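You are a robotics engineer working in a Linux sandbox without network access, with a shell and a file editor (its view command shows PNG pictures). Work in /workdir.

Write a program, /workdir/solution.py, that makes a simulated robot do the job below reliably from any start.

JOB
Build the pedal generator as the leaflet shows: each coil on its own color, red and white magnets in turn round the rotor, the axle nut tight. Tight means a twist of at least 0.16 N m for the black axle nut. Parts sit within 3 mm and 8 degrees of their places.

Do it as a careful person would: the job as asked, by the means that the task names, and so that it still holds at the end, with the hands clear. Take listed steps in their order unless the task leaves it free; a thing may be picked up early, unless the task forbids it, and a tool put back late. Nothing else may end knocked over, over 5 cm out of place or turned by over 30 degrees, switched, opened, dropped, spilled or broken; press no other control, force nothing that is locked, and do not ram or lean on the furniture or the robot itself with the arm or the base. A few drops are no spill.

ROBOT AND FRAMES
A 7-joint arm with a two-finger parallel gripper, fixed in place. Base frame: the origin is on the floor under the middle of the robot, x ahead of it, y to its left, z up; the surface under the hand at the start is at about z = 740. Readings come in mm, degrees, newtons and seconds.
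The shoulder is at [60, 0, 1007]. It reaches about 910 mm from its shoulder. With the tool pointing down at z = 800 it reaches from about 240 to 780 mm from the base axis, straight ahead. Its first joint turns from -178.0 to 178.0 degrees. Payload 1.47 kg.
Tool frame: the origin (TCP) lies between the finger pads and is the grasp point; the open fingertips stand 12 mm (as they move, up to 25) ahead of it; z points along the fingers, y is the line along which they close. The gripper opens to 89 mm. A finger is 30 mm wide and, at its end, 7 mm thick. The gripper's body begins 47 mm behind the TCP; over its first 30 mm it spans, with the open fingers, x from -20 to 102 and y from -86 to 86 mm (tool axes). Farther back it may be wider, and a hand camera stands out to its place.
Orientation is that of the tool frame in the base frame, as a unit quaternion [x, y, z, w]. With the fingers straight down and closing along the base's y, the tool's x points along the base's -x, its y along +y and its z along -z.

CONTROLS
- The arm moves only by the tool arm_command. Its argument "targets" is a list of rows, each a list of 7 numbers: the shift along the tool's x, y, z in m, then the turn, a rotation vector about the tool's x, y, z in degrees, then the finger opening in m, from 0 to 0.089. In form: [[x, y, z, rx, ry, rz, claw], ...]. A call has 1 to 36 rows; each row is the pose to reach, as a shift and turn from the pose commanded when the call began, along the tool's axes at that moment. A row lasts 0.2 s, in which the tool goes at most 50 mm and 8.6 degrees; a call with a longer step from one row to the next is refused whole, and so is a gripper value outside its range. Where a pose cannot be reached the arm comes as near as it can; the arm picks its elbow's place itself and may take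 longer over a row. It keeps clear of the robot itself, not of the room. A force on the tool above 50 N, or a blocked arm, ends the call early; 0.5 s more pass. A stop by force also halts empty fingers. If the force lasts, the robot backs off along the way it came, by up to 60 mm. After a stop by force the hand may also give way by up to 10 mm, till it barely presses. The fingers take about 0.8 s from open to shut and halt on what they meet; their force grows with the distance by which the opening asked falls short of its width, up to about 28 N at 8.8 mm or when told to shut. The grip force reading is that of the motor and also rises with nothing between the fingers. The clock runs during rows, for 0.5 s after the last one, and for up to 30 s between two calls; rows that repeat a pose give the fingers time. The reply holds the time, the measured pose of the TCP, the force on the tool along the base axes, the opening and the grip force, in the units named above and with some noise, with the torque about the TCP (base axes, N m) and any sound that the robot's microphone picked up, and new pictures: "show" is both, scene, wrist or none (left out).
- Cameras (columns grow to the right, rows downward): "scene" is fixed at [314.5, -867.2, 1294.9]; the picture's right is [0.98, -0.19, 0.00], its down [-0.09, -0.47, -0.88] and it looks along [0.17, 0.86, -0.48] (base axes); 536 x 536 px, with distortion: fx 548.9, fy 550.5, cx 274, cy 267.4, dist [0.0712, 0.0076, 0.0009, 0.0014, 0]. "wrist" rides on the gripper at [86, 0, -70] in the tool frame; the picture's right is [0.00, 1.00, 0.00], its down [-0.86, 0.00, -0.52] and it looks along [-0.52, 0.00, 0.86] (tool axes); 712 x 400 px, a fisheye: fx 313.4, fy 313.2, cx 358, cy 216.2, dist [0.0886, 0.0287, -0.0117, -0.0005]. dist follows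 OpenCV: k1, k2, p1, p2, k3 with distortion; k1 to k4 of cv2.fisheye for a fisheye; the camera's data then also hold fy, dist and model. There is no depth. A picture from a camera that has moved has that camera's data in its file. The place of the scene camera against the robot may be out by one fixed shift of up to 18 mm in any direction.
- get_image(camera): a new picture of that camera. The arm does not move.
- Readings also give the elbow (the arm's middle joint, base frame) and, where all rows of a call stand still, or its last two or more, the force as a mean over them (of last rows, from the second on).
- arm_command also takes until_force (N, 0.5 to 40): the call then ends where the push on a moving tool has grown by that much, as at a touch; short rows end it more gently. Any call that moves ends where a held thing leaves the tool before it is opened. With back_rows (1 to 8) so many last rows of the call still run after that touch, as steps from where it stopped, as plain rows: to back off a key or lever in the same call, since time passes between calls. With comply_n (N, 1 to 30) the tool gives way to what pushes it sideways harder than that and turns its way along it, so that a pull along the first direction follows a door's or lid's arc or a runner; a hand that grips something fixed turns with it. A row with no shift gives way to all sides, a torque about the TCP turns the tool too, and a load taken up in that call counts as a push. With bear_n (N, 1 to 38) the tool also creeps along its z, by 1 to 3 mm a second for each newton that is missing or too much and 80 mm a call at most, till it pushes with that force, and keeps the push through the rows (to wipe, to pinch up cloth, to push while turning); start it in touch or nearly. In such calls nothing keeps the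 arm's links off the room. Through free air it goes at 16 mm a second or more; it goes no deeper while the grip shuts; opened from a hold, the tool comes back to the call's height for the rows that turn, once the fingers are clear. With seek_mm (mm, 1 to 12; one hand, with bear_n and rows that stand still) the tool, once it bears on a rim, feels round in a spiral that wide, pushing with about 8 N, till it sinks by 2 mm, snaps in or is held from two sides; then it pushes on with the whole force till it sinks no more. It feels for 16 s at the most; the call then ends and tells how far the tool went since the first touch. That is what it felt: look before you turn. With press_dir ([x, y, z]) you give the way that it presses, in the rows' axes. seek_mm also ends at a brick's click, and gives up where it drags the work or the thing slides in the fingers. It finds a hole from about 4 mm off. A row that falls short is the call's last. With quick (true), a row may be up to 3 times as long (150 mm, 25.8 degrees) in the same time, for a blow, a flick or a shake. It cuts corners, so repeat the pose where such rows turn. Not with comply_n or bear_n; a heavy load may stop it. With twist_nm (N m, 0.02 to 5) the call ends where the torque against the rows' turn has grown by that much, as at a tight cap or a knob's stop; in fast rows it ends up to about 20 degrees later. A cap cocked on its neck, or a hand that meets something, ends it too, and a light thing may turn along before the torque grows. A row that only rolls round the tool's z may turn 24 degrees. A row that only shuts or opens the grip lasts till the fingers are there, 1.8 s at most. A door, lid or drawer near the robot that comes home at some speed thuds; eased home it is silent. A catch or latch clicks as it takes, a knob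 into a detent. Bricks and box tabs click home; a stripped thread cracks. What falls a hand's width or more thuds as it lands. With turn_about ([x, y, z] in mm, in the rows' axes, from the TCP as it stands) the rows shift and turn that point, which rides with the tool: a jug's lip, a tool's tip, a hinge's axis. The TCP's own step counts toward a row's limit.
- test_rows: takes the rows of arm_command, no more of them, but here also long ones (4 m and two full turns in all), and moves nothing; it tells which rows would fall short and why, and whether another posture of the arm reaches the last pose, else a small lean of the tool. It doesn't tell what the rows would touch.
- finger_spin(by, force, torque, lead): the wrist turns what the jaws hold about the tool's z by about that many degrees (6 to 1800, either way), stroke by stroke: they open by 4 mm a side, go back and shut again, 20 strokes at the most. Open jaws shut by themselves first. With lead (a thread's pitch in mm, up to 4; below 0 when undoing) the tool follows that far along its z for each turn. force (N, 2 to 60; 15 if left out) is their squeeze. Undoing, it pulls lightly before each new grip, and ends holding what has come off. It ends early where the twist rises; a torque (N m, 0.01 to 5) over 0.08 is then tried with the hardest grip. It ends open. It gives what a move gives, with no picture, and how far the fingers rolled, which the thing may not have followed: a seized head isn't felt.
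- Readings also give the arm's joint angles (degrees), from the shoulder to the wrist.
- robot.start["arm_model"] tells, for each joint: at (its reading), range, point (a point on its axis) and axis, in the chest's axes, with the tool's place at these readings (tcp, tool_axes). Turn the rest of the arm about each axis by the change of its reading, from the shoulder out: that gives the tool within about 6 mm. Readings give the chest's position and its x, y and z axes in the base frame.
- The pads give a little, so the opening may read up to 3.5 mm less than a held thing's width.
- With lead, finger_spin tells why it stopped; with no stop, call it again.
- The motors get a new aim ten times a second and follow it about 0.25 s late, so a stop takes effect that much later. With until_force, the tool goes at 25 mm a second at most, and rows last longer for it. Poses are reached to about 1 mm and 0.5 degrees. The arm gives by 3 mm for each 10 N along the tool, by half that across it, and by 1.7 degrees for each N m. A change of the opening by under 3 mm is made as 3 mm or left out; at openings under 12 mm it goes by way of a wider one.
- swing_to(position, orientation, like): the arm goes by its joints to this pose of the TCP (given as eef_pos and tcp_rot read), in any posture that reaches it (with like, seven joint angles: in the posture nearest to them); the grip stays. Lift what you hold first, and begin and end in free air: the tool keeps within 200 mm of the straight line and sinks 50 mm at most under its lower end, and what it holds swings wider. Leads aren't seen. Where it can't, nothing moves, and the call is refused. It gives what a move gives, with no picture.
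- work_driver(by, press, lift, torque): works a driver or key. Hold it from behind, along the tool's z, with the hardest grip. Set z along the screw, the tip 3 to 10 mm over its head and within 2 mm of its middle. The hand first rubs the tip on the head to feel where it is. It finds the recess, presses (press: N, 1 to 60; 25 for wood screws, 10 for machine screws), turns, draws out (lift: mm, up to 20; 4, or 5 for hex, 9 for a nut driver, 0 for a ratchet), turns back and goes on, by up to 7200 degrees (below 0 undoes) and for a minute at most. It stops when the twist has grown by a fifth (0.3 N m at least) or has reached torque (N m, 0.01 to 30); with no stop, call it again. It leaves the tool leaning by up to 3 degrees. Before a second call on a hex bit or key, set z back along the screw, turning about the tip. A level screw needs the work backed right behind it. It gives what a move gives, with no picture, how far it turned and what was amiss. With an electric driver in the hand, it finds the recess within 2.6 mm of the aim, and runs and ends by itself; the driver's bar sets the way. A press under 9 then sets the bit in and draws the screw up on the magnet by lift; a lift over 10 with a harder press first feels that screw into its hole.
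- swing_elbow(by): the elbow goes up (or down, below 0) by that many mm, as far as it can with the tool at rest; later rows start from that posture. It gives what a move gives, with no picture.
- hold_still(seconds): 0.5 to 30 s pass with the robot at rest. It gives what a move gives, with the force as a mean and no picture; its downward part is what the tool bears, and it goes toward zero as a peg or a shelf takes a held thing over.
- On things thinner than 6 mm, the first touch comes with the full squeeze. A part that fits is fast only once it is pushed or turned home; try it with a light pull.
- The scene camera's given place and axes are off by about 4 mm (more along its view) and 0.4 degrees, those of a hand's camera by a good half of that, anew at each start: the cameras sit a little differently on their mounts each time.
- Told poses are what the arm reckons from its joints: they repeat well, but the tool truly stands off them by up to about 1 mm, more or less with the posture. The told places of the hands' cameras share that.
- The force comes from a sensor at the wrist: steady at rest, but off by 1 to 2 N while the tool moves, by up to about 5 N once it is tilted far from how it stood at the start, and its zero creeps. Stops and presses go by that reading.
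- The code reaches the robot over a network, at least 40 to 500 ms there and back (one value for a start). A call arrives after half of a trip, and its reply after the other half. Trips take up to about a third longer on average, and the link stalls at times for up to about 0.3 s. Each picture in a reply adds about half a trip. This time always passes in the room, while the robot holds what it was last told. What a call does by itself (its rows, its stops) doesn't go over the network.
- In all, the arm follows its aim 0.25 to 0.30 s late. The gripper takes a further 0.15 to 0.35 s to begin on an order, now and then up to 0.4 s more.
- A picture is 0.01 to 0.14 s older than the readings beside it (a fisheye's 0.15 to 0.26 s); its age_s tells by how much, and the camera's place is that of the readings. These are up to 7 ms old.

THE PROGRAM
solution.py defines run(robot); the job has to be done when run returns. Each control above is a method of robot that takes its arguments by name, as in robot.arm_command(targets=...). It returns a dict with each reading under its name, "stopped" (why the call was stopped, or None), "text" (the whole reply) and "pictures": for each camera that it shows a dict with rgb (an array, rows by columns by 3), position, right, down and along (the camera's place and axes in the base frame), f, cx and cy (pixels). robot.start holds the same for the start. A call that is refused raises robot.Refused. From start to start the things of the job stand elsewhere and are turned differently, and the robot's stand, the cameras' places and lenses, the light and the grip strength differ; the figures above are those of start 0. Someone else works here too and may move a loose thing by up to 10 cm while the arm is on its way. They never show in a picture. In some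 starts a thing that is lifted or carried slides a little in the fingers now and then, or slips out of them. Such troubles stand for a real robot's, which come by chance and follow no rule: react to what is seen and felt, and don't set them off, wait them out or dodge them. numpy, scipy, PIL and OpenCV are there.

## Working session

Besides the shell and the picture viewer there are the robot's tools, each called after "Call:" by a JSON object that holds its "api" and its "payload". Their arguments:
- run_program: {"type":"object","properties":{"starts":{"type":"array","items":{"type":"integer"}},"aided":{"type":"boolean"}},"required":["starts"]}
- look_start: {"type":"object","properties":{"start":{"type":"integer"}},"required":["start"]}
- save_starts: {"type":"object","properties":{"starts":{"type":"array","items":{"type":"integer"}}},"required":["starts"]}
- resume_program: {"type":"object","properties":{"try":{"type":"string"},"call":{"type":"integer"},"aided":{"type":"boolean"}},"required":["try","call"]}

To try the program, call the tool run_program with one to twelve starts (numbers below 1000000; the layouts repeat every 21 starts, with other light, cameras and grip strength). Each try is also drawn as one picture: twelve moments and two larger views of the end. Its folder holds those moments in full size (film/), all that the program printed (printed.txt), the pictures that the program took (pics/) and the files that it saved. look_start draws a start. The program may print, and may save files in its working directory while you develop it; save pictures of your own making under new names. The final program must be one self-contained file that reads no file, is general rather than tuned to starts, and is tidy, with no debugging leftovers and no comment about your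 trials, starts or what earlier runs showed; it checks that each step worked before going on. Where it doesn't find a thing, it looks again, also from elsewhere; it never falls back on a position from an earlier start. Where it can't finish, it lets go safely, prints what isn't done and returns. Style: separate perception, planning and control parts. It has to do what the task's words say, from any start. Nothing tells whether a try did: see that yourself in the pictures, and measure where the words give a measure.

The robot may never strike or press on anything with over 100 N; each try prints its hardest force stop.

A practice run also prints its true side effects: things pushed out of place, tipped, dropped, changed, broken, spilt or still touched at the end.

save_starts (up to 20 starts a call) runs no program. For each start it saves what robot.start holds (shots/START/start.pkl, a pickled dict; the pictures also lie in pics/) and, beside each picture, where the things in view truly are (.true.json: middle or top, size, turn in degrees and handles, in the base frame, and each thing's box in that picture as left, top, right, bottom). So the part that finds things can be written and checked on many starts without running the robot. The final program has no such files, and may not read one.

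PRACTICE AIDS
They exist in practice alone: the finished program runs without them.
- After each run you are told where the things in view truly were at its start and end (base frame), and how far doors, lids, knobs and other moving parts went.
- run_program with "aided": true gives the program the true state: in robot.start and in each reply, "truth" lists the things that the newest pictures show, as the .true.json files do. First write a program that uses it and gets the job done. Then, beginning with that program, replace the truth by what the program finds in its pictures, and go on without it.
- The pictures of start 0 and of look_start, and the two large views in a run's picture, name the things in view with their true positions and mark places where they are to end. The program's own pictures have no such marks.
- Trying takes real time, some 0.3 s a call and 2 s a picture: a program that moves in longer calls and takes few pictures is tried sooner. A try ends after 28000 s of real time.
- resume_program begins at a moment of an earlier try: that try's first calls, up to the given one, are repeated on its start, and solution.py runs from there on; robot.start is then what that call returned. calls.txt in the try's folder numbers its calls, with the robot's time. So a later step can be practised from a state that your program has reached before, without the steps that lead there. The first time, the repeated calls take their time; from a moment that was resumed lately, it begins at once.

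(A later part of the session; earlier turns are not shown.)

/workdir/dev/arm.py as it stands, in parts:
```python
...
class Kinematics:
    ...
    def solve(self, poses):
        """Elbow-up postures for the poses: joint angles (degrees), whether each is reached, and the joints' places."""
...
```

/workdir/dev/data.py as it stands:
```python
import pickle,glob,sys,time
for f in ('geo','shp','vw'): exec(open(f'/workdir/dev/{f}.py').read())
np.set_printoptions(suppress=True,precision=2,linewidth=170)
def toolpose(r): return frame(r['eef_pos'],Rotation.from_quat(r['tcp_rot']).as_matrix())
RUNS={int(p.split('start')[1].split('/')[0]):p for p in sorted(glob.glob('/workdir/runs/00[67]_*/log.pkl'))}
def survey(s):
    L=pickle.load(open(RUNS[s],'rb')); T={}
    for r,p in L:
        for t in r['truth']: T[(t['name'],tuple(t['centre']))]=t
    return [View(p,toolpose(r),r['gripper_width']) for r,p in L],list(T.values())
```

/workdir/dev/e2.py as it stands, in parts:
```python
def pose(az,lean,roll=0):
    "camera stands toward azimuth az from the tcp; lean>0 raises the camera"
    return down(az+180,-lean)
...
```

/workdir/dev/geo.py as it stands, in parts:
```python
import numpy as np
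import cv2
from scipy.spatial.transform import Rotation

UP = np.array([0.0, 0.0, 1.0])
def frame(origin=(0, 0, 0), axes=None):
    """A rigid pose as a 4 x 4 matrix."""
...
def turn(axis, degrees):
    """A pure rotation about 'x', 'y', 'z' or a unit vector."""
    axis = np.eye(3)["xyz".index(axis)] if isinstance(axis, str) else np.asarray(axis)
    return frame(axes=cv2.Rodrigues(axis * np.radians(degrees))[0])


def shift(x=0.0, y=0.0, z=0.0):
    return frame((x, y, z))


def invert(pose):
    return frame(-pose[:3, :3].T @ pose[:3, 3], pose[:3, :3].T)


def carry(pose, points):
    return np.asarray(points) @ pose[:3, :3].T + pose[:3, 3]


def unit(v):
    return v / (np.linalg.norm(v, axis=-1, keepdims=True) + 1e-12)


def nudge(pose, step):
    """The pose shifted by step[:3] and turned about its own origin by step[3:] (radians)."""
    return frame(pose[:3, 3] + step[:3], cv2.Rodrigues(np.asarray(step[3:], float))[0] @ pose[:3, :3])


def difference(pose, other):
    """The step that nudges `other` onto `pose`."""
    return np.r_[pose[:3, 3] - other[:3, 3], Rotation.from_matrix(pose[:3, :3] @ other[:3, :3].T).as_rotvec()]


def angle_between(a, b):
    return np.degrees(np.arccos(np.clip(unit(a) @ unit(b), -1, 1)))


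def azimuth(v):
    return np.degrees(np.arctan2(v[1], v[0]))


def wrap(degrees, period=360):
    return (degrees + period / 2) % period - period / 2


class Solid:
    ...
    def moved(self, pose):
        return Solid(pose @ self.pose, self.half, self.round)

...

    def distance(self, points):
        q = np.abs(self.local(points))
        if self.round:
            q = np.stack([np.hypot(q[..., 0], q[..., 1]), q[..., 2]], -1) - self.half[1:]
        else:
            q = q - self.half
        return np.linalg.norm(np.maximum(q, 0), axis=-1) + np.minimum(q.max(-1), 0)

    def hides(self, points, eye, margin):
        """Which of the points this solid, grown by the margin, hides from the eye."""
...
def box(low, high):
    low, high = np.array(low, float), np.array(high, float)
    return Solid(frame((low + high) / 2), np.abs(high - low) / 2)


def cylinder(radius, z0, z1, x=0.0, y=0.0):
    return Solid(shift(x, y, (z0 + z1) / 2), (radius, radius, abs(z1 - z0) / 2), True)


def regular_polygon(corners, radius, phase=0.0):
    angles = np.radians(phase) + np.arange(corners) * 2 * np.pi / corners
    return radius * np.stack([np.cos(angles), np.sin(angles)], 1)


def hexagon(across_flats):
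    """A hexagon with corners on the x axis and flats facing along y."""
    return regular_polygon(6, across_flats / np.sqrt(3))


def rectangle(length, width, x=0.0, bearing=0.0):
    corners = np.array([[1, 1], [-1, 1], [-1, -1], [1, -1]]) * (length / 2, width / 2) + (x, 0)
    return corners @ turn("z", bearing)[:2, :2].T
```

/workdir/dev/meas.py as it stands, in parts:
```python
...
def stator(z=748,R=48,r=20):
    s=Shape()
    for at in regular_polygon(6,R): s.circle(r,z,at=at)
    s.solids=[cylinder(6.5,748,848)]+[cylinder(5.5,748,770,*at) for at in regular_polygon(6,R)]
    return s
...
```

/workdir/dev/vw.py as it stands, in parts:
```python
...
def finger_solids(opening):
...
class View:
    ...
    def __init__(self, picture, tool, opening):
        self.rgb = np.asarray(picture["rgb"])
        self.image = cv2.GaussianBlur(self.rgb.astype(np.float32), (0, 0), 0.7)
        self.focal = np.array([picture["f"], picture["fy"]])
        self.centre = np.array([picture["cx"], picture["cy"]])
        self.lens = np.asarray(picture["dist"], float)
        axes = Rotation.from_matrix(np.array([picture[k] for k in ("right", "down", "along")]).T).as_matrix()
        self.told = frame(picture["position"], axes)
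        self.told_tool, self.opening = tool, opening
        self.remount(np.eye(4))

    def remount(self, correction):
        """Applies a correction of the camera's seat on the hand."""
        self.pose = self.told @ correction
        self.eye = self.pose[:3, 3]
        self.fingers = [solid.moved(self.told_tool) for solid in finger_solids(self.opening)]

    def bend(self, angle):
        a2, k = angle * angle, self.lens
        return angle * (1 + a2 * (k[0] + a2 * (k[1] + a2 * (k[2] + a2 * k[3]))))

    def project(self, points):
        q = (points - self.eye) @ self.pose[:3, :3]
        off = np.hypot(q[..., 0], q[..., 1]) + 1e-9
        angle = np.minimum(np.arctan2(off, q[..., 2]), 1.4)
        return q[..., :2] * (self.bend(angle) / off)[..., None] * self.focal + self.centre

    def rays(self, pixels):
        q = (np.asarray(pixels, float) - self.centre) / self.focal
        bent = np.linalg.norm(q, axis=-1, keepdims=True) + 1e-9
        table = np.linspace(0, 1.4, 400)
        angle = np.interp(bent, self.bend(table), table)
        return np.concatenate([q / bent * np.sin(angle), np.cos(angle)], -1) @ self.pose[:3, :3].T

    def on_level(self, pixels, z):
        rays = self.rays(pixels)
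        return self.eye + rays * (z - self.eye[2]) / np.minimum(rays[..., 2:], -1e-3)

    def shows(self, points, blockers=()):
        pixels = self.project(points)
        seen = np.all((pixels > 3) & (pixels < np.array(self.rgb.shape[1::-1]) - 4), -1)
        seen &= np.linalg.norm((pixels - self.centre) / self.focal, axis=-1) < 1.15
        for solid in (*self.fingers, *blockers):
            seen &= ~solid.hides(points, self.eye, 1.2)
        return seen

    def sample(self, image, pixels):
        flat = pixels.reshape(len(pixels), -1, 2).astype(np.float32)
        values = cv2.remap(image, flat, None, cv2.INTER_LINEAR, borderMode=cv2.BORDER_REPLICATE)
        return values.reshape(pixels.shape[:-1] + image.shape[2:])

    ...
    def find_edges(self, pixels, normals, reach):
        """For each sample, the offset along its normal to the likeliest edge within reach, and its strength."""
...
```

View /tmp/a.png

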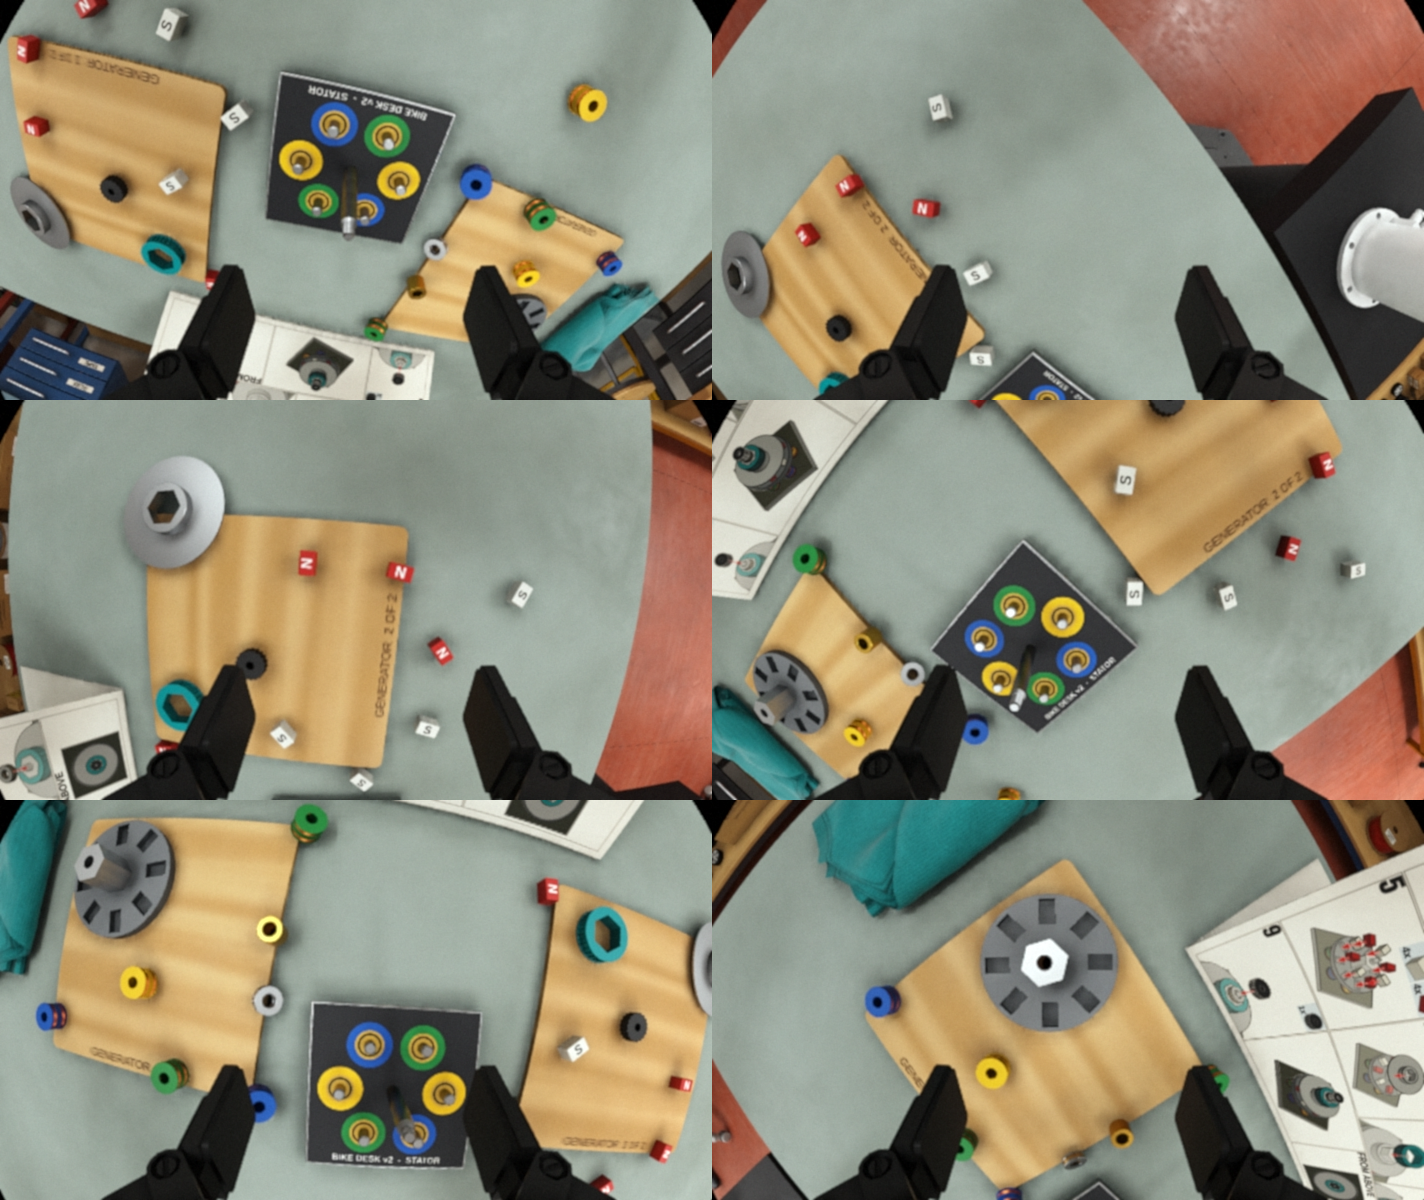

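```bash
cd /workdir/dev; mkdir -p old; cp shp.py vw.py old/; mv meas*.py e1.py e2.py kin.py mot.py t1.py t2.py old/
cat > shp.py <<'E'
class Shape:
    """A thing's solids, and its edges as samples: point, tangent and the normals of the two faces that meet there."""

    def __init__(self, spacing=2.5):
        self.spacing, self.solids = spacing, []
        self.edges, self.smooth = np.zeros((0, 4, 3)), np.zeros(0, bool)

    def add_edges(self, *columns, smooth=False):
        edges = np.stack(np.broadcast_arrays(*columns), 1)
        self.edges, self.smooth = np.vstack([self.edges, edges]), np.r_[self.smooth, [smooth] * len(edges)]

    def circle(self, radius, z, face=UP, rim=False, at=(0, 0)):
        """A circle on a flat face, or (rim) between that face and a barrel."""
        count = int(np.clip(2 * np.pi * radius / self.spacing, 16, 72))
        out = np.c_[regular_polygon(count, 1), np.zeros(count)]
        self.add_edges(out * radius + (*at, z), np.cross(UP, out), face, out if rim else face)

    def line(self, start, end, face, other, smooth=False):
        count = max(3, int(np.linalg.norm(end - start) / self.spacing))
        along = np.linspace(0, 1, count + 2)[1:-1, None]
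        self.add_edges(start + along * (end - start), unit(end - start), face, other, smooth=smooth)

    def outline(self, corners, z, face=UP, rim=False):
        corners = np.c_[corners, np.full(len(corners), z)]
        for start, end in zip(corners, np.roll(corners, -1, 0)):
            self.line(start, end, face, unit(np.cross(end - start, UP)) if rim else face)

    def walls(self, corners, z0, z1, smooth=False):
        flat = np.c_[corners, np.zeros(len(corners))]
        sides = unit(np.cross(np.roll(flat, -1, 0) - flat, UP))
        for corner, side, other in zip(flat, sides, np.roll(sides, 1, 0)):
            self.line(corner + z0 * UP, corner + z1 * UP, side, other, smooth)

    def barrel(self, radius, z0, z1, foot=True):
        self.solids.append(cylinder(radius, z0, z1))
        self.circle(radius, z1, UP, True)
        if foot:
            self.circle(radius, z0, -UP, True)
        if z1 - z0 > 5:
            self.walls(regular_polygon(40, radius), z0, z1, smooth=True)

    def facing(self, eyes):
        """Which edge samples are turned to each eye (in the shape's frame); smooth walls count where they graze."""
        sight = unit(eyes[..., None, :] - self.edges[:, 0])
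        one, other = (sight * self.edges[:, 2]).sum(-1), (sight * self.edges[:, 3]).sum(-1)
        grazed = (one * other < 0) & (np.abs(sight[..., 2]) < 0.95)
        return np.where(self.smooth, grazed, np.maximum(one, other) > 0.17)

    def visible(self, eye):
        points, tangents = self.edges[self.facing(eye), :2].transpose(1, 0, 2)
        if len(self.solids) > 1:
            seen = ~np.any([solid.hides(points, eye, -0.5) for solid in self.solids], 0)
            points, tangents = points[seen], tangents[seen]
        return points, tangents
E
cat > cat.py <<'E'
TABLE, BOARD, PLATE = 740.0, 748.0, 753.5
POSTS = regular_polygon(6, 46.0)
POCKET_RADIUS, POCKET_FLOOR, ROTOR_DISC, AXLE_TOP = 46.0, 3.0, 11.2, 107.6


@dataclass(eq=False)
class Kind:
    """A kind of thing. Its frame is at the middle of its underside."""
    name: str
    colour: str
    count: int
    radius: float
    height: float
    shape: Shape
    symmetry: int = 0       # how many turns about its axis look alike; 0 for a round thing
    reversible: bool = False

    @property
    def small(self):
        return self.radius < 20


def ring_kind(name, colour, count, radius, height, hole):
    shape = Shape()
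    shape.barrel(radius, 0, height)
    shape.circle(hole, height, UP)
    shape.circle(hole, 0, -UP)
    return Kind(name, colour, count, radius, height, shape, reversible=True)


def magnet_kind(colour):
    shape, corners = Shape(), rectangle(21.6, 13.6)
    shape.outline(corners, 17, UP, True)
    shape.outline(corners, 0, -UP, True)
    shape.walls(corners, 0, 17)
    shape.solids = [box((-11, -7, 0), (11, 7, 17))]
    return Kind(colour + " magnet", colour, 4, 11, 17, shape, 2)


def stator_kind():
    shape, top = Shape(4), PLATE - TABLE
    shape.outline(rectangle(145.4, 145.4), top)
    shape.solids = [box((-75, -75, 0), (75, 75, top)), cylinder(6, 0, AXLE_TOP)]
    for post in POSTS:
        shape.circle(19.6, top, at=post)
        shape.solids.append(cylinder(5, 0, top + 18.8, *post))
    return Kind("stator", "plate", 1, 75, top, shape, 2)


def rotor_kind():
    shape = Shape()
    shape.barrel(61.75, 0, ROTOR_DISC)
    shape.outline(hexagon(32.3), 51.7, UP, True)
    shape.walls(hexagon(32.3), ROTOR_DISC, 51.7)
    shape.circle(6, 51.7)
    shape.solids.append(cylinder(17, 0, 51.7))
    for bearing in range(0, 360, 45):
        shape.outline(rectangle(22.7, 14.7, POCKET_RADIUS, bearing), ROTOR_DISC)
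    return Kind("rotor", "steel", 1, 62, 51.7, shape, 2)


def cover_kind():
    shape = Shape()
    shape.barrel(58.3, 0, 2, foot=False)
    shape.barrel(24.4, 2, 15, foot=False)
    shape.outline(hexagon(32.8), 15)
    return Kind("cover", "steel", 1, 58.3, 15, shape, 6)


def pulley_kind():
    shape = Shape()
    shape.barrel(26.8, 0, 16)
    shape.outline(hexagon(32.6), 16, UP)
    shape.outline(hexagon(32.6), 0, -UP)
    return Kind("pulley", "teal", 1, 27, 16, shape, 6, reversible=True)


STATOR, ROTOR, COVER, PULLEY = stator_kind(), rotor_kind(), cover_kind(), pulley_kind()
COILS = {colour: ring_kind(colour + " coil", colour, 2, 15, 20, 5.5) for colour in ("blue", "green", "yellow")}
RED_MAGNET, WHITE_MAGNET = magnet_kind("red"), magnet_kind("white")
SLEEVE = ring_kind("sleeve", "brass", 1, 11, 21.7, 6.2)
BEARING = ring_kind("bearing", "steel", 1, 12.6, 9, 6.3)
NUT = ring_kind("nut", "black", 1, 14.9, 10.8, 4.1)
MAGNETS = RED_MAGNET, WHITE_MAGNET
LOOSE_KINDS = ROTOR, COVER, PULLEY, *COILS.values(), RED_MAGNET, NUT, SLEEVE, WHITE_MAGNET, BEARING


@dataclass(eq=False)
class Part:
    kind: Kind
    pose: np.ndarray
    fitted: bool = False    # whether it is in its place in the generator

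    @property
    def centre(self):
        return carry(self.pose, (0, 0, self.kind.height / 2))

    @property
    def tilt(self):
        return angle_between(self.pose[:3, 2], UP)

    @property
    def solids(self):
        return [solid.moved(self.pose) for solid in self.kind.shape.solids]
E
python3 - <<'E'
s=open('vw.py').read()
s=s.replace('''        self.remount(np.eye(4))

''','''        self.remount(np.eye(4))

    @cached_property
    def colours(self):
        """A mask for each colour of the job, with the table top as the white balance."""
        red, green, blue = self.image.transpose(2, 0, 1)
        table = (np.ptp(self.image, axis=2) < 0.25 * green) & (green > 70) & (green > 0.5125 * (red + blue))
        balance = np.median(self.image[table], 0) if table.mean() > 0.02 else TABLE_COLOUR * 255
        even = np.float32(self.image * (TABLE_COLOUR / balance))
        hue, saturation, value = cv2.cvtColor(even, cv2.COLOR_RGB2HSV).transpose(2, 0, 1)
        masks = {name: (np.abs(wrap(hue - middle)) < spread) & (saturation > low) & (saturation < high) & (value > dim)
                 for name, (middle, spread, low, high, dim) in HUES.items()}
        pale = even.min(2)
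        greenish = even[..., 1] > 0.515 * (even[..., 0] + even[..., 2])
        masks["table"] = greenish & (saturation < 0.2) & (value > 0.3) & (value < 0.75)
        masks["steel"] = ~greenish & (saturation < 0.25) & (value > 0.25)
        masks["white"] = (saturation < 0.2) & (pale > 0.4) & (masks["steel"] | (pale > 0.68))
        masks["paper"] = (saturation < 0.15) & (pale > 0.68)
        masks["black"] = (value < 0.27) & (np.ptp(even, axis=2) < 0.07)
        masks["plate"] = masks["black"] | masks["blue"] | masks["green"] | masks["yellow"]
        return {name: mask.astype(np.uint8) for name, mask in masks.items()}

    @cached_property
    def edge_maps(self):
        """How well an edge is shown at or near each pixel, for each of eight directions of its normal."""
        across, down = (cv2.Sobel(self.image, -1, *order, scale=0.125) for order in ((1, 0), (0, 1)))
        xx, yy, xy = (across * across).sum(2), (down * down).sum(2), (across * down).sum(2)
        slope, direction = np.sqrt(xx + yy), np.arctan2(2 * xy, xx - yy)
        strength = slope * slope / (slope * slope + 60)
        maps = [strength * np.maximum(np.cos(direction - np.float32(k * np.pi / 4)), 0) for k in range(8)]
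        return np.uint8(255 * np.array([cv2.GaussianBlur(one, (0, 0), 0.8) for one in maps]))

''')
s='''TABLE_COLOUR = np.array([0.56, 0.61, 0.59])
# Middle and spread of the hue, range of the saturation, and least brightness.
HUES = {"red": (0, 12, 0.5, 2, 0.15), "blue": (222, 16, 0.45, 2, 0.2), "green": (128, 22, 0.4, 2, 0.2),
        "yellow": (50, 9, 0.62, 2, 0.35), "teal": (182, 14, 0.45, 2, 0.15), "brass": (40, 18, 0.58, 2, 0.15),
        "wood": (36, 10, 0.25, 0.58, 0.35)}


'''+s
open('vw.py','w').write(s)
g=open('geo.py').read()
g=g.replace('import numpy as np\nimport cv2\n','from dataclasses import dataclass\nfrom functools import cache, cached_property\n\nimport cv2\nimport numpy as np\n')
open('geo.py','w').write(g)
d=open('data.py').read().replace("('geo','shp','vw')","('geo','shp','cat','vw','see')")
open('data.py','w').write(d)
E
touch see.py
cat > t1.py <<'E'
from data import *
out=[]
for s in (23,26,30):
    vs,T=survey(s); S=np.array(T[0]['centre']); az=azimuth(S-[60,0,0])
    u,v=np.meshgrid(np.arange(380,-360,-2.),np.arange(540,-540,-2.),indexing='ij'); P=carry(shift(*S[:2],757)@turn('z',az),np.stack([u,v,0*u],-1))
    px=[w.project(P) for w in vs]; ok=[w.shows(P) for w in vs]; n=sum(ok)
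    M={c:sum(w.sample(w.colours[c],p)*o for w,p,o in zip(vs,px,ok))/(n+.3) for c in vs[0].colours}
    a=np.dstack([M['steel'],M['white'],M['black']]); b=np.dstack([M['brass'],M['table']*.5+M['paper'],M['wood']*.6]); c=np.dstack([M['red']+M['yellow'],M['green']+M['yellow']+M['teal'],M['blue']+M['teal']])
    out.append(np.hstack([a,b,c]))
cv2.imwrite('/tmp/a.png',(np.vstack(out)[...,::-1]*255).clip(0,255))
E
time python3 t1.py
```

```text
[ WARN:0@13.580] global loadsave.cpp:1063 imwrite_ Unsupported depth image for selected encoder is fallbacked to CV_8U.

real	0m13.953s
user	0m13.362s
sys	0m0.908s
```

View /tmp/a.png

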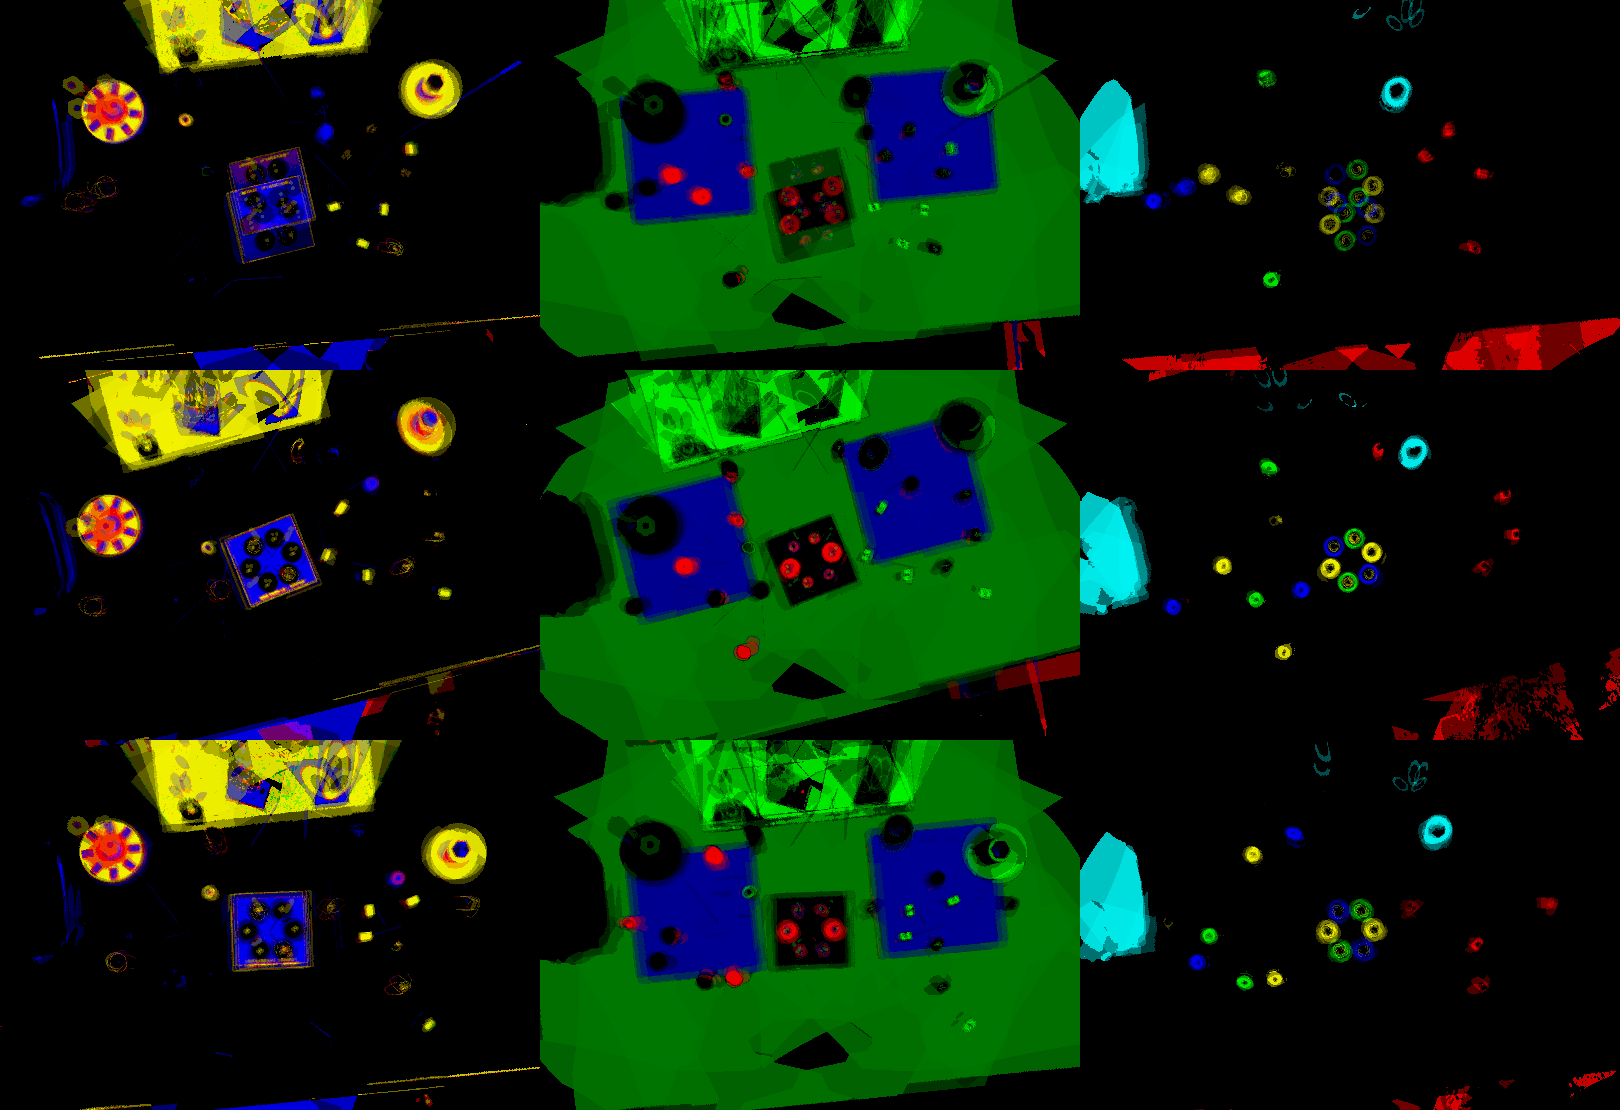

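```bash
cd /workdir/dev
python3 - <<'E'
s=open('vw.py').read()
a=s.index('    def shows('); b=s.index('    def sample(')
s=s[:a]+'''    def shows(self, points, blockers=()):
        pixels = self.project(points)
        seen = np.all((pixels > 3) & (pixels < np.array(self.rgb.shape[1::-1]) - 4), -1)
        seen &= np.linalg.norm((pixels - self.centre) / self.focal, axis=-1) < 1.15
        doubtful = seen & (pixels[..., 1] > self.finger_row)
        if doubtful.any():
            seen[doubtful] = ~np.any([solid.hides(points[doubtful], self.eye, 1.2) for solid in self.fingers], 0)
        for solid in blockers:
            seen &= ~solid.hides(points, self.eye, 0.8)
        return seen

'''+s[b:]
s=s.replace('''finger_solids(self.opening)]
''','''finger_solids(self.opening)]
        self.finger_row = self.project(np.vstack([solid.corners() for solid in self.fingers]))[:, 1].min() - 8
''')
open('vw.py','w').write(s)
g=open('geo.py').read()
g=g.replace('''    def distance(self''','''    def corners(self):
        return carry(self.pose, (np.array(list(np.ndindex(2, 2, 2))) * 2 - 1) * self.half)

    def distance(self''')
open('geo.py','w').write(g)
E
cat > see.py <<'E'
def stiffness(spread, axes=np.eye(3)):
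    """How firmly a pose is known: spreads along and about these axes (mm, degrees), as an information matrix."""
    both = np.kron(np.eye(2), axes)
    return both @ np.diag(np.r_[spread[:3], np.radians(spread[3:])] ** -2.0) @ both.T


def edge_equations(view, shape, pose, reach, blockers=()):
    """Linear equations for the steps of the pose and of the camera's seat that bring the edges onto the picture's."""
    points, pixels, normals = view.outline(shape, pose, blockers)
    if len(points) < 8:
        return np.zeros((0, 12)), np.zeros(0), np.zeros(0)
    offsets, strengths = view.find_edges(pixels, normals, reach)
    points, axes = carry(pose, points), view.pose[:3, :3]
    slopes = ((view.project(points + 0.1 * np.eye(3)[:, None]) - pixels) * normals).sum(-1).T * 10
    rows = np.hstack([slopes, np.cross(points - pose[:3, 3], slopes),
                      -slopes @ axes, -np.cross(points - view.eye, slopes) @ axes])
    return rows, offsets, strengths


def solve_robustly(rows, offsets, strengths, reach, prior, pull):
    step = np.zeros(len(pull))
    for _ in range(4):
        weights = strengths ** 2 / (1 + ((offsets - rows @ step) / (reach / 3)) ** 2)
        step = np.linalg.solve(rows.T @ (rows * weights[:, None]) + prior, rows.T @ (weights * offsets) + prior @ pull)
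    return step


def refine(shape, pose, views, prior, reaches=(3, 2, 1.5, 1.2), blockers=(), expected=None):
    """Fits a pose to the edges in the views; the prior holds it near the first pose, or near expected(pose)."""
    first = pose
    for reach in reaches:
        found = [edge_equations(view, shape, pose, reach, blockers) for view in views]
        rows, offsets, strengths = map(np.concatenate, zip(*found))
        pull = difference(expected(pose) if expected else first, pose)
        pose = nudge(pose, solve_robustly(rows[:, :6], offsets, strengths, reach, prior, pull))
    return pose


def agreement(view, kind, pose, blockers=()):
    """How well the view shows this thing's edges and colour at this pose (0 to 1), and how much of it is in sight."""
    points, pixels, normals = view.outline(kind.shape, pose, blockers)
    in_sight = len(points) / max(len(kind.shape.visible(carry(invert(pose), view.eye))[0]), 1)
    if len(points) < 8:
        return 0.0, 0.0
    offsets, strengths = view.find_edges(pixels, normals, 1.5)
    edges = np.mean(strengths * np.exp(-(offsets / 0.9) ** 2))
    colour = view.sample(view.colours[kind.colour], view.project(carry(pose, kind.inwards(points)))).mean()
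    return edges * (0.5 + 0.5 * min(colour / 0.5, 1)), in_sight


def mean_agreement(views, kind, pose, blockers=()):
    scores, weights = np.array([agreement(view, kind, pose, blockers) for view in views]).T
    return scores @ weights / (weights.sum() + 0.1)


def underside(kind, pose):
    """The height of the thing's lowest point."""
    return carry(pose, kind.shape.edges[:, 0])[:, 2].min() if kind is not STATOR else pose[2, 3]


def resting(kind, pose, level):
    return shift(z=level - underside(kind, pose)) @ pose


@cache
def stances(kind):
    """The ways a thing may rest on level 0 with its middle over the origin, and which of them are flat."""
    tilts = range(0, 91, 15) if kind.small else {STATOR: [0], PULLEY: [0, 10, 20]}.get(kind, [0, 7])
    spins = np.arange(0, 360 / kind.symmetry, 15 if kind.small else 5) if kind.symmetry else [0]
    poses, flat = [], []
    for tilt in tilts:
        ways = 1 if tilt == 0 else 24 if tilt > 20 else 12
        for bearing in np.arange(0, 180 if tilt == 90 else 360, 360 / ways):
            for spin in spins:
                pose = turn("z", bearing) @ turn("x", tilt) @ turn("z", spin) @ shift(z=-kind.height / 2)
                poses.append(resting(kind, pose, 0))
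                flat.append(tilt == 0 or (tilt == 90 and spin % 90 == 0))
    return np.array(poses), np.array(flat)


def scan(kind, poses, views, spot, radius, step):
    """Slides each pose over a grid round the spot; gives its best score and where that is."""
    grid = np.mgrid[-radius:radius + 0.1:step, -radius:radius + 0.1:step].reshape(2, -1).T
    grid = np.c_[grid, np.zeros(len(grid))][np.hypot(*grid.T) <= radius + 0.1]
    axes, origins = poses[:, :3, :3], poses[:, :3, 3] + (*spot[:2], 0)
    total = np.zeros((len(poses), len(grid)))
    for view in views:
        which, sample = np.nonzero(kind.shape.facing(np.einsum("sji,sj->si", axes, view.eye - origins)))
        edges = kind.shape.edges[sample]
        points, tangents, inner = (np.einsum("sij,sj->si", axes[which], v)
                                   for v in (edges[:, 0], edges[:, 1], kind.inwards(edges[:, 0])))
        pixels = view.project(points + origins[which])
        along = view.project(points + origins[which] + 0.2 * tangents) - pixels
        direction = np.round(np.arctan2(along[:, 0], -along[:, 1]) * 8 / np.pi).astype(int) % 8
        height, width = view.rgb.shape[:2]
        slide = np.round(view.project(spot + grid) - view.project(spot)).astype(int) @ (1, width)
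        firsts, counts = np.searchsorted(which, np.arange(len(poses))), np.bincount(which)

        def mean_of(image, at, plane=0):
            index = np.round(at).astype(int) @ (1, width) + plane * height * width
            return np.add.reduceat(image.take(index[:, None] + slide, mode="clip"), firsts, dtype=np.int32) / counts[:, None]

        total += mean_of(view.edge_maps, pixels, direction) / 255
        total += 0.2 * mean_of(view.colours[kind.colour], view.project(inner + origins[which]))
    return total.max(1) / len(views), grid[total.argmax(1)] + (*spot[:2], 0)


def nearest_views(views, kind, spot, count=4):
    """The closest views that show most of a thing at this spot."""
    rim = spot + np.c_[regular_polygon(8, kind.radius), np.zeros(8)]
    shares = [view.shows(rim).mean() for view in views]
    ranked = sorted((np.linalg.norm(view.eye - spot) / share ** 2, k)
                    for k, (view, share) in enumerate(zip(views, shares)) if share > 0.55)
    return [views[k] for distance, k in ranked[:count] if distance < 1.8 * ranked[0][0]]


def rest_prior(kind, pose, flat):
    if not flat:
        return stiffness((30, 30, 0.5, 15, 15, 30))
    return stiffness((30, 30, 0.02, 0.02, 0.02, 30))


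def locate(kind, views, spot, radius, levels=(TABLE, BOARD), blockers=()):
    """The likeliest pose of a thing near the spot, and how well the views agree with it."""
    views = nearest_views(views, kind, spot)
    if not views:
        return None, 0.0
    poses, flat = stances(kind)
    level = np.r_[np.repeat(levels, flat.sum()), np.full((~flat).sum(), levels[0])]
    poses = np.concatenate([poses[flat]] * len(levels) + [poses[~flat]])
    poses[:, 2, 3] += level
    flat = np.arange(len(poses)) < flat.sum() * len(levels)
    scores, places = scan(kind, poses, views, spot, radius, 2 if kind.small else 3)
    results = []
    for group, bonus in ((flat, 0.025), (~flat, 0.0)):
        for k in [k for k in np.argsort(-scores) if group[k]][:4]:
            pose = refine(kind.shape, frame(places[k]) @ poses[k], views, rest_prior(kind, poses[k], flat[k]),
                          (3, 3, 2, 1.5, 1.2), blockers, lambda pose: resting(kind, frame(pose[:3, 3], poses[k, :3, :3]) if flat[k] else pose, level[k]))
            results.append((pose, mean_agreement(views, kind, pose, blockers) + bonus))
    return max(results, key=lambda result: result[1])


class Floor:
    """A map of the table in cells of 2 mm, which tells how many of the views show a colour at each cell."""

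    def __init__(self, views, low, high, z):
        self.low, self.z, self.views = np.array(low[:2], float), z, views
        x, y = np.mgrid[low[0]:high[0]:2.0, low[1]:high[1]:2.0]
        self.points = np.dstack([x, y, np.full(x.shape, z)])
        self.pixels = [view.project(self.points).astype(np.float32) for view in views]
        self.weights = [view.shows(self.points) * (400 / np.linalg.norm(self.points - view.eye, axis=-1)) ** 2 for view in views]
        self.cover = sum(self.weights)

    def share(self, colour):
        seen = sum(view.sample(view.colours[colour], pixels) * weights
                   for view, pixels, weights in zip(self.views, self.pixels, self.weights))
        return np.float32(seen / (self.cover + 0.1))

    def peaks(self, kind, allowed=True):
        """Spots where the kind's colour gathers in about its size, the likeliest first."""
        share, size = self.share(kind.colour) * allowed, kind.radius / 2
        inner, outer = (cv2.blur(cv2.blur(share, (n, n)), (n // 2 | 1,) * 2) for n in (int(1.5 * size) | 1, int(3.5 * size) | 1))
        spots, response = [], (inner - outer) * allowed
        while len(spots) < kind.count + 5 and response.max() > 0.05:
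            spots.append(self.points.reshape(-1, 3)[response.argmax()])
            response[np.linalg.norm(self.points - spots[-1], axis=-1) < 1.3 * kind.radius + 4] = 0
        return spots


def calibrate(parts, views, mount):
    """Adjusts the camera's seat on the hand, and the things' places with it, till all the views agree."""
    count = len(parts)
    for reach in (5, 4, 3, 2, 1.5, 1.2) if count == 1 else (2, 1.5, 1.2):
        blocks = []
        for k, part in enumerate(parts):
            for view in views:
                if count == 1 or agreement(view, part.kind, part.pose)[0] > 0.25:
                    rows, offsets, strengths = edge_equations(view, part.kind.shape, part.pose, reach)
                    wide = np.zeros((len(rows), 6 * count + 6))
                    wide[:, 6 * k:6 * k + 6], wide[:, -6:] = rows[:, :6], rows[:, 6:]
                    blocks.append((wide, offsets, strengths))
        prior = block_diag(*[stiffness((30, 30, 0.1, 0.02, 0.02, 30))] * count, stiffness((2, 2, 2, 0.3, 0.3, 0.3)))
        pull = np.r_[np.zeros(6 * count), difference(np.eye(4), mount)]
        step = solve_robustly(*map(np.concatenate, zip(*blocks)), reach, prior, pull).reshape(-1, 6)
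        mount = nudge(mount, step[-1])
        for part, own in zip(parts, step):
            part.pose = nudge(part.pose, own)
        for view in views:
            view.remount(mount)
    return mount
E
python3 - <<'E'
g=open('/workdir/dev/geo.py').read()
g=g.replace('from scipy.spatial','from scipy.linalg import block_diag\nfrom scipy.spatial')
open('/workdir/dev/geo.py','w').write(g)
c=open('/workdir/dev/cat.py').read()
c=c.replace('''        return self.radius < 20
''','''        return self.radius < 20

    def inwards(self, points):
        """Edge points drawn in a little, to where the thing's own colour shows."""
        middle = np.array([0, 0, self.height / 2 if self.small else points[:, 2].min()])
        return middle + (points - middle) * (0.75 if self.small else 0.88)
''')
open('/workdir/dev/cat.py','w').write(c)
E
cat > t1.py <<'E'
from data import *
def draw(v,kind,pose,size=160,w=None):
    c=v.project(carry(pose,(0,0,kind.height/2))); d=np.linalg.norm(v.eye-pose[:3,3]); w=w or int(313/d*max(kind.radius,kind.height/2)*3.2)
    k=size/w; M=np.array([[k,0,size/2-k*c[0]],[0,k,size/2-k*c[1]]]); im=cv2.warpAffine(v.rgb,M,(size,size),flags=cv2.INTER_CUBIC)
    for p in v.outline(kind.shape,pose)[1]: cv2.circle(im,tuple(np.round(M@[*p,1]).astype(int)),0,(255,0,255),-1)
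    return im
if __name__=='__main__':
  for s in map(int,sys.argv[1:]):
    vs,T=survey(s); t0=time.time()
    F=Floor(vs,(200,-850),(950,600),757.)
    sp=F.peaks(STATOR); pose,sc=max((locate(STATOR,vs,p,24,(TABLE,)) for p in sp[:3]),key=lambda r:r[1])
    st=Part(STATOR,pose); m=calibrate([st],vs,np.eye(4)); print(s,'stator',st.pose[:3,3],T[0]['centre'],'%.2f'%sc,difference(m,np.eye(4))*[1,1,1,57,57,57],np.round([agreement(v,STATOR,st.pose)[0] for v in vs],2),'%.1f'%(time.time()-t0))
    for kind in LOOSE_KINDS:
        t0=time.time(); R=[locate(kind,vs,p,10 if kind.small else 18) for p in F.peaks(kind)]
        print('  ',kind.name.ljust(13),'%.1fs'%(time.time()-t0),' | '.join('%.2f %d,%d,%.0f t%.0f'%(sc,*Part(kind,p).centre,Part(kind,p).tilt) for p,sc in R if p is not None))
    print([(t['name'][:7],t['centre'],t['tilt']) for t in T])
E
time python3 t1.py 26
```

```text
26 stator [ 501.38 -116.48  739.31] [502.0, -115.0, 794.0] 0.35 [ 0.58 -0.63 -7.46 -0.09 -0.15 -0.27] [0.66 0.5  0.   0.66 0.7  0.37 0.42 0.73] 4.1
   rotor         17.7s 0.49 653,186,771 t1 | 0.16 697,-486,766 t0 | 0.16 831,51,766 t0 | 0.14 812,-253,774 t0 | 0.16 922,87,774 t0 | 0.18 795,-121,772 t6
   cover         4.1s 0.21 652,181,753 t0 | 0.30 698,-495,754 t0 | 0.17 843,66,746 t0 | 0.18 804,-256,757 t12 | 0.18 789,27,745 t0 | 0.16 786,-116,746 t0
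   pulley        2.9s 0.57 682,-293,756 t0 | 0.23 551,437,757 t21 | 0.21 557,341,755 t16 | 0.18 743,372,755 t14 | 0.15 725,341,748 t0 | 0.16 714,408,756 t0
   blue coil     2.1s 0.36 499,250,758 t0 | 0.50 467,-1,754 t21 | 0.30 973,-621,755 t23 | 0.27 530,-85,755 t90 | 0.27 464,-148,750 t0 | 0.27 470,-146,758 t60 | 0.27 465,-139,750 t0
   green coil    2.5s 0.43 473,87,758 t0 | 0.44 721,0,754 t23 | 0.25 459,-102,750 t0 | 0.25 544,-129,750 t0 | 0.22 467,-97,755 t90 | 0.23 454,-93,755 t90 | 0.24 542,-139,750 t0
   yellow coil   2.4s 0.38 553,132,758 t0 | 0.42 354,60,750 t0 | 0.29 494,-73,755 t90 | 0.30 505,-166,750 t0 | 0.25 496,-65,750 t0 | 0.26 512,-161,758 t0 | 0.24 541,-132,755 t90
   red magnet    5.3s 0.46 710,-230,749 t2 | 0.21 934,-644,756 t0 | 0.17 203,334,755 t90 | 0.47 471,-449,757 t0 | 0.22 961,-316,752 t24 | 0.47 553,-450,757 t0 | 0.14 201,313,755 t90 | 0.48 421,-378,749 t0 | 0.24 946,-23,748 t0
   nut           1.8s 0.34 604,-353,751 t25 | 0.25 702,-496,755 t90 | 0.24 574,-165,755 t90 | 0.23 432,-67,756 t71 | 0.23 452,-189,755 t90 | 0.23 559,-52,755 t48
   sleeve        1.3s 0.29 354,60,756 t45 | 0.45 618,9,759 t0 | 0.23 554,128,759 t90 | 0.21 976,-542,754 t22 | 0.20 966,-574,759 t90 | 0.13 938,-355,759 t0
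   white magnet  8.1s 0.59 568,-279,757 t0 | 0.45 349,-441,748 t0 | 0.29 643,135,754 t60 | 0.30 682,144,754 t69 | 0.50 484,-227,748 t0 | 0.29 603,189,749 t0 | 0.50 423,-296,748 t0 | 0.29 612,156,753 t38 | 0.29 703,177,753 t67
   bearing       1.7s 0.29 567,-278,761 t90 | 0.30 348,-440,753 t90 | 0.33 481,-228,753 t90 | 0.30 420,-295,754 t67 | 0.46 430,-87,753 t67 | 0.48 559,5,751 t35
[('stator ', [502.0, -115.0, 794.0], 0), ('yellow ', [555.0, 135.0, 758.0], 0), ('green c', [723.0, 2.0, 755.0], 23), ('blue co', [469.0, 0.0, 755.0], 22), ('yellow ', [356.0, 62.0, 750.0], 0), ('green c', [475.0, 89.0, 758.0], 0), ('blue co', [501.0, 253.0, 758.0], 0), ('brass a', [619.0, 11.0, 759.0], 0), ('magnet ', [655.0, 187.0, 774.0], 0), ('north m', [712.0, -230.0, 748.0], 0), ('south m', [569.0, -278.0, 756.0], 0), ('north m', [553.0, -449.0, 756.0], 0), ('south m', [485.0, -226.0, 748.0], 0), ('north m', [471.0, -448.0, 756.0], 0), ('south m', [424.0, -296.0, 748.0], 0), ('north m', [422.0, -377.0, 748.0], 0)]
real	0m55.080s
user	0m54.199s
sys	0m4.097s
```

```bash
cd /workdir/dev
python3 - <<'E'
s=open('see.py').read()
s=s.replace('''        edges = kind.shape.edges[sample]
''','''        thinning = max(1, len(which) // (60 * len(poses)))
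        which, edges = which[::thinning], kind.shape.edges[sample[::thinning]]
''')
s=s.replace('''        pull = np.r_[np.zeros(6 * count), difference(np.eye(4), mount)]
''','''        pull = np.r_[np.concatenate([difference(first, part.pose) for first, part in zip(firsts, parts)]), difference(np.eye(4), mount)]
''').replace('''    count = len(parts)
''','''    count, firsts = len(parts), [part.pose for part in parts]
''').replace("stiffness((2, 2, 2, 0.3, 0.3, 0.3))","stiffness((1, 1, 2, 0.15, 0.15, 0.15))").replace("(30, 30, 0.1, 0.02, 0.02, 30)","(30, 30, 0.02, 0.02, 0.02, 30)")
s=s.replace('''    def peaks(''','''    def blobs(self, mask, least_area):
        """The points of each connected patch of the mask that covers at least this area, the largest first."""
        mask = cv2.morphologyEx(np.uint8(mask), cv2.MORPH_OPEN, np.ones((3, 3)))
        count, labels, stats, _ = cv2.connectedComponentsWithStats(mask)
        areas = 4 * stats[:, cv2.CC_STAT_AREA]
        return [self.points[labels == k][:, :2] for k in np.argsort(-areas) if k and areas[k] > least_area]

    def peaks(''')
s+='''

def box_round(points, top):
    (x, y), (length, width), angle = cv2.minAreaRect(np.float32(points))
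    return box((-length / 2 - 1, -width / 2 - 1, TABLE - 20), (length / 2 + 1, width / 2 + 1, top)).moved(shift(x, y) @ turn("z", angle))


def leaflet_solid(points, stator):
    """The leaflet on its stand, from the straight foot of the white patch that it makes on the map."""
    towards, best = azimuth(points.mean(0) - stator[:2]), (0,)
    for bearing in towards + np.arange(-45, 45, 0.5):
        depth = points @ turn("z", bearing)[:2, 0]
        counts = np.convolve(np.bincount(np.int32(depth - depth.min())), np.r_[np.ones(5), -np.ones(5)])
        best = max(best, (counts.max(), bearing, depth.min() + counts.argmax() - 5))
    _, bearing, foot = best
    depth, across = (points @ turn("z", bearing)[:2, :2]).T
    across = across[(depth > foot) & (depth < foot + 25)]
    base = turn("z", bearing) @ shift(foot, 0, TABLE) @ turn("y", 28)
    return box((0, across.min() - 5, -150), (300, across.max() + 5, 330)).moved(base)
'''
open('see.py','w').write(s)
E
cat > t2.py <<'E'
from data import *
for s in RUNS:
    vs,T=survey(s); t0=time.time()
    F=Floor(vs,(200,-850),(950,600),748.)
    sp=F.peaks(STATOR); pose,sc=max((locate(STATOR,vs,p,24,(TABLE,)) for p in sp[:2]),key=lambda r:r[1])
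    st=Part(STATOR,pose); m=calibrate([st],vs,np.eye(4)); print(s,'stator',st.pose[:3,3],T[0]['centre'],'%.2f'%sc,difference(m,np.eye(4))*[1,1,1,57,57,57],np.round([agreement(v,STATOR,st.pose)[0] for v in vs],2))
    F=Floor(vs,(200,-850),(950,600),748.)
    B=[box_round(p,BOARD) for p in F.blobs(F.share('wood')>.6,12000)]; C=[box_round(p,790) for p in F.blobs(F.share('teal')>.6,5000)]
    F=Floor(vs,(200,-850),(950,600),741.)
    L=leaflet_solid(F.blobs(F.share('paper')>.4,3000)[0],st.pose[:3,3])
    print('    boards',[b.half[:2]*2 for b in B],'cloth',[b.half[:2]*2 for b in C],'leaf',L.half[1]*2)
    if s in (26,30):
        out=[]
        for v in (vs[2],vs[4],vs[5]):
            im=v.rgb.copy()
            for b in B+C+[L]:
                c=b.corners()
                for i in range(8):
                    for k in (1,2,4):
                        if not i&k:
                            P=np.linspace(c[i],c[i|k],150); P=P[(P[:,2]>739)]
                            for p in v.project(P)[v.shows(P)]: cv2.circle(im,tuple(p.round().astype(int)),0,(255,0,255),-1)
            out.append(im)
        cv2.imwrite(f'/tmp/a{s}.png',np.vstack(out)[...,::-1])
cv2.imwrite('/tmp/a.png',np.hstack([cv2.imread(f'/tmp/a{s}.png') for s in (26,30)]))
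E
time python3 t2.py
```

```text
12 stator [ 427.12 -531.45  740.  ] [427.0, -533.0, 794.0] 0.62 [-0.55  0.47  0.14 -0.01 -0.08 -0.27] [0.63 0.55 0.76 0.8  0.46 0.64 0.76]
    boards [array([253.15, 262.8 ]), array([252.32, 260.8 ])] cloth [array([161.81, 261.11])] leaf 311.4689654758933
7 stator [583.12 -76.52 740.  ] [583.0, -76.0, 794.0] 0.53 [ 0.25  1.44  0.73 -0.03  0.05  0.05] [0.63 0.61 0.67 0.76 0.   0.61 0.82]
    boards [array([260., 250.]), array([261.13, 252.09])] cloth [array([146.62, 274.03])] leaf 312.7622824472754
22 stator [ 410.56 -415.2   740.  ] [410.0, -415.0, 794.0] 0.29 [ 2.58  0.47 -0.11 -0.08  0.04  0.04] [0.76 0.62 0.   0.6  0.78 0.   0.78 0.73]
    boards [array([252.32, 262.22]), array([255.44, 263.12])] cloth [array([176.41, 253.33])] leaf 323.6924293321006
23 stator [ 341.04 -349.23  740.  ] [382.0, -392.0, 794.0] 0.24 [-1.73 -0.51 -1.89 -0.03 -0.15 -0.17] [0.11 0.06 0.   0.1  0.8  0.   0.74 0.79]
    boards [array([252.32, 263.63]), array([252.32, 260.8 ])] cloth [array([166.92, 246.48])] leaf 171.98216786600858
24 stator [525.19  -0.39 739.99] [524.0, -1.0, 794.0] 0.35 [ 0.1   1.41 -2.48  0.03 -0.15  0.29] [0.78 0.73 0.88 0.8  0.76 0.   0.71 0.74]
    boards [array([262., 250.]), array([260., 252.])] cloth [array([160., 246.])] leaf 270.76612890957006
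25 stator [ 618.52 -171.62  740.  ] [618.0, -173.0, 794.0] 0.27 [ 1.22 -0.53  6.42  0.05  0.29 -0.01] [0.7  0.62 0.   0.78 0.8  0.   0.83 0.72]
    boards [array([252., 258.]), array([261.77, 251.68])] cloth [array([284.28, 211.  ])] leaf 341.9676716736721
26 stator [ 501.27 -116.44  739.99] [502.0, -115.0, 794.0] 0.35 [ 0.18 -0.24 -7.91 -0.07 -0.07 -0.24] [0.64 0.54 0.   0.62 0.68 0.38 0.4  0.71]
    boards [array([252., 262.]), array([260., 250.])] cloth [array([259.61, 188.59])] leaf 454.00400551683674
27 stator [ 549.73 -164.36  740.01] [550.0, -165.0, 794.0] 0.44 [ 0.12 -0.37  2.68  0.04  0.19  0.12] [0.65 0.66 0.   0.78 0.75 0.   0.84 0.71]
    boards [array([252., 260.]), array([260., 252.])] cloth [array([280.65, 208.57])] leaf 335.99084423639096
29 stator [ 494.46 -119.65  740.  ] [494.0, -120.0, 794.0] 0.24 [ 2.31  0.65 -2.85 -0.07  0.19 -0.05] [0.78 0.71 0.8  0.69 0.74 0.   0.76 0.7 ]
    boards [array([260., 252.]), array([252., 260.])] cloth [array([256.92, 196.94])] leaf 433.9196199596001
30 stator [531.79 -48.11 740.  ] [532.0, -47.0, 794.0] 0.25 [ 1.52  2.38 -1.73 -0.16  0.19  0.06] [0.76 0.48 0.45 0.76 0.73 0.72 0.79 0.78]
    boards [array([252., 260.]), array([262., 250.])] cloth [array([172., 278.])] leaf 228.1843755768153
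31 stator [541.22 -73.41 739.99] [542.0, -73.0, 794.0] 0.69 [-0.05  0.07  0.41 -0.    0.08  0.02] [0.73 0.77 0.   0.78 0.76 0.73 0.74 0.65]
    boards [array([250., 262.]), array([261.77, 252.01])] cloth [array([264.82, 173.96])] leaf 318.03130543763575
32 stator [652.35 -64.98 740.  ] [653.0, -66.0, 794.0] 0.34 [-0.41  1.2   0.08 -0.16  0.11  0.29] [0.72 0.41 0.53 0.71 0.73 0.   0.77 0.77]
    boards [array([252., 260.]), array([262.5 , 252.37])] cloth [array([259.87, 211.98])] leaf 446.9989533648435
real	1m11.924s
user	1m10.925s
sys	0m1.626s
```

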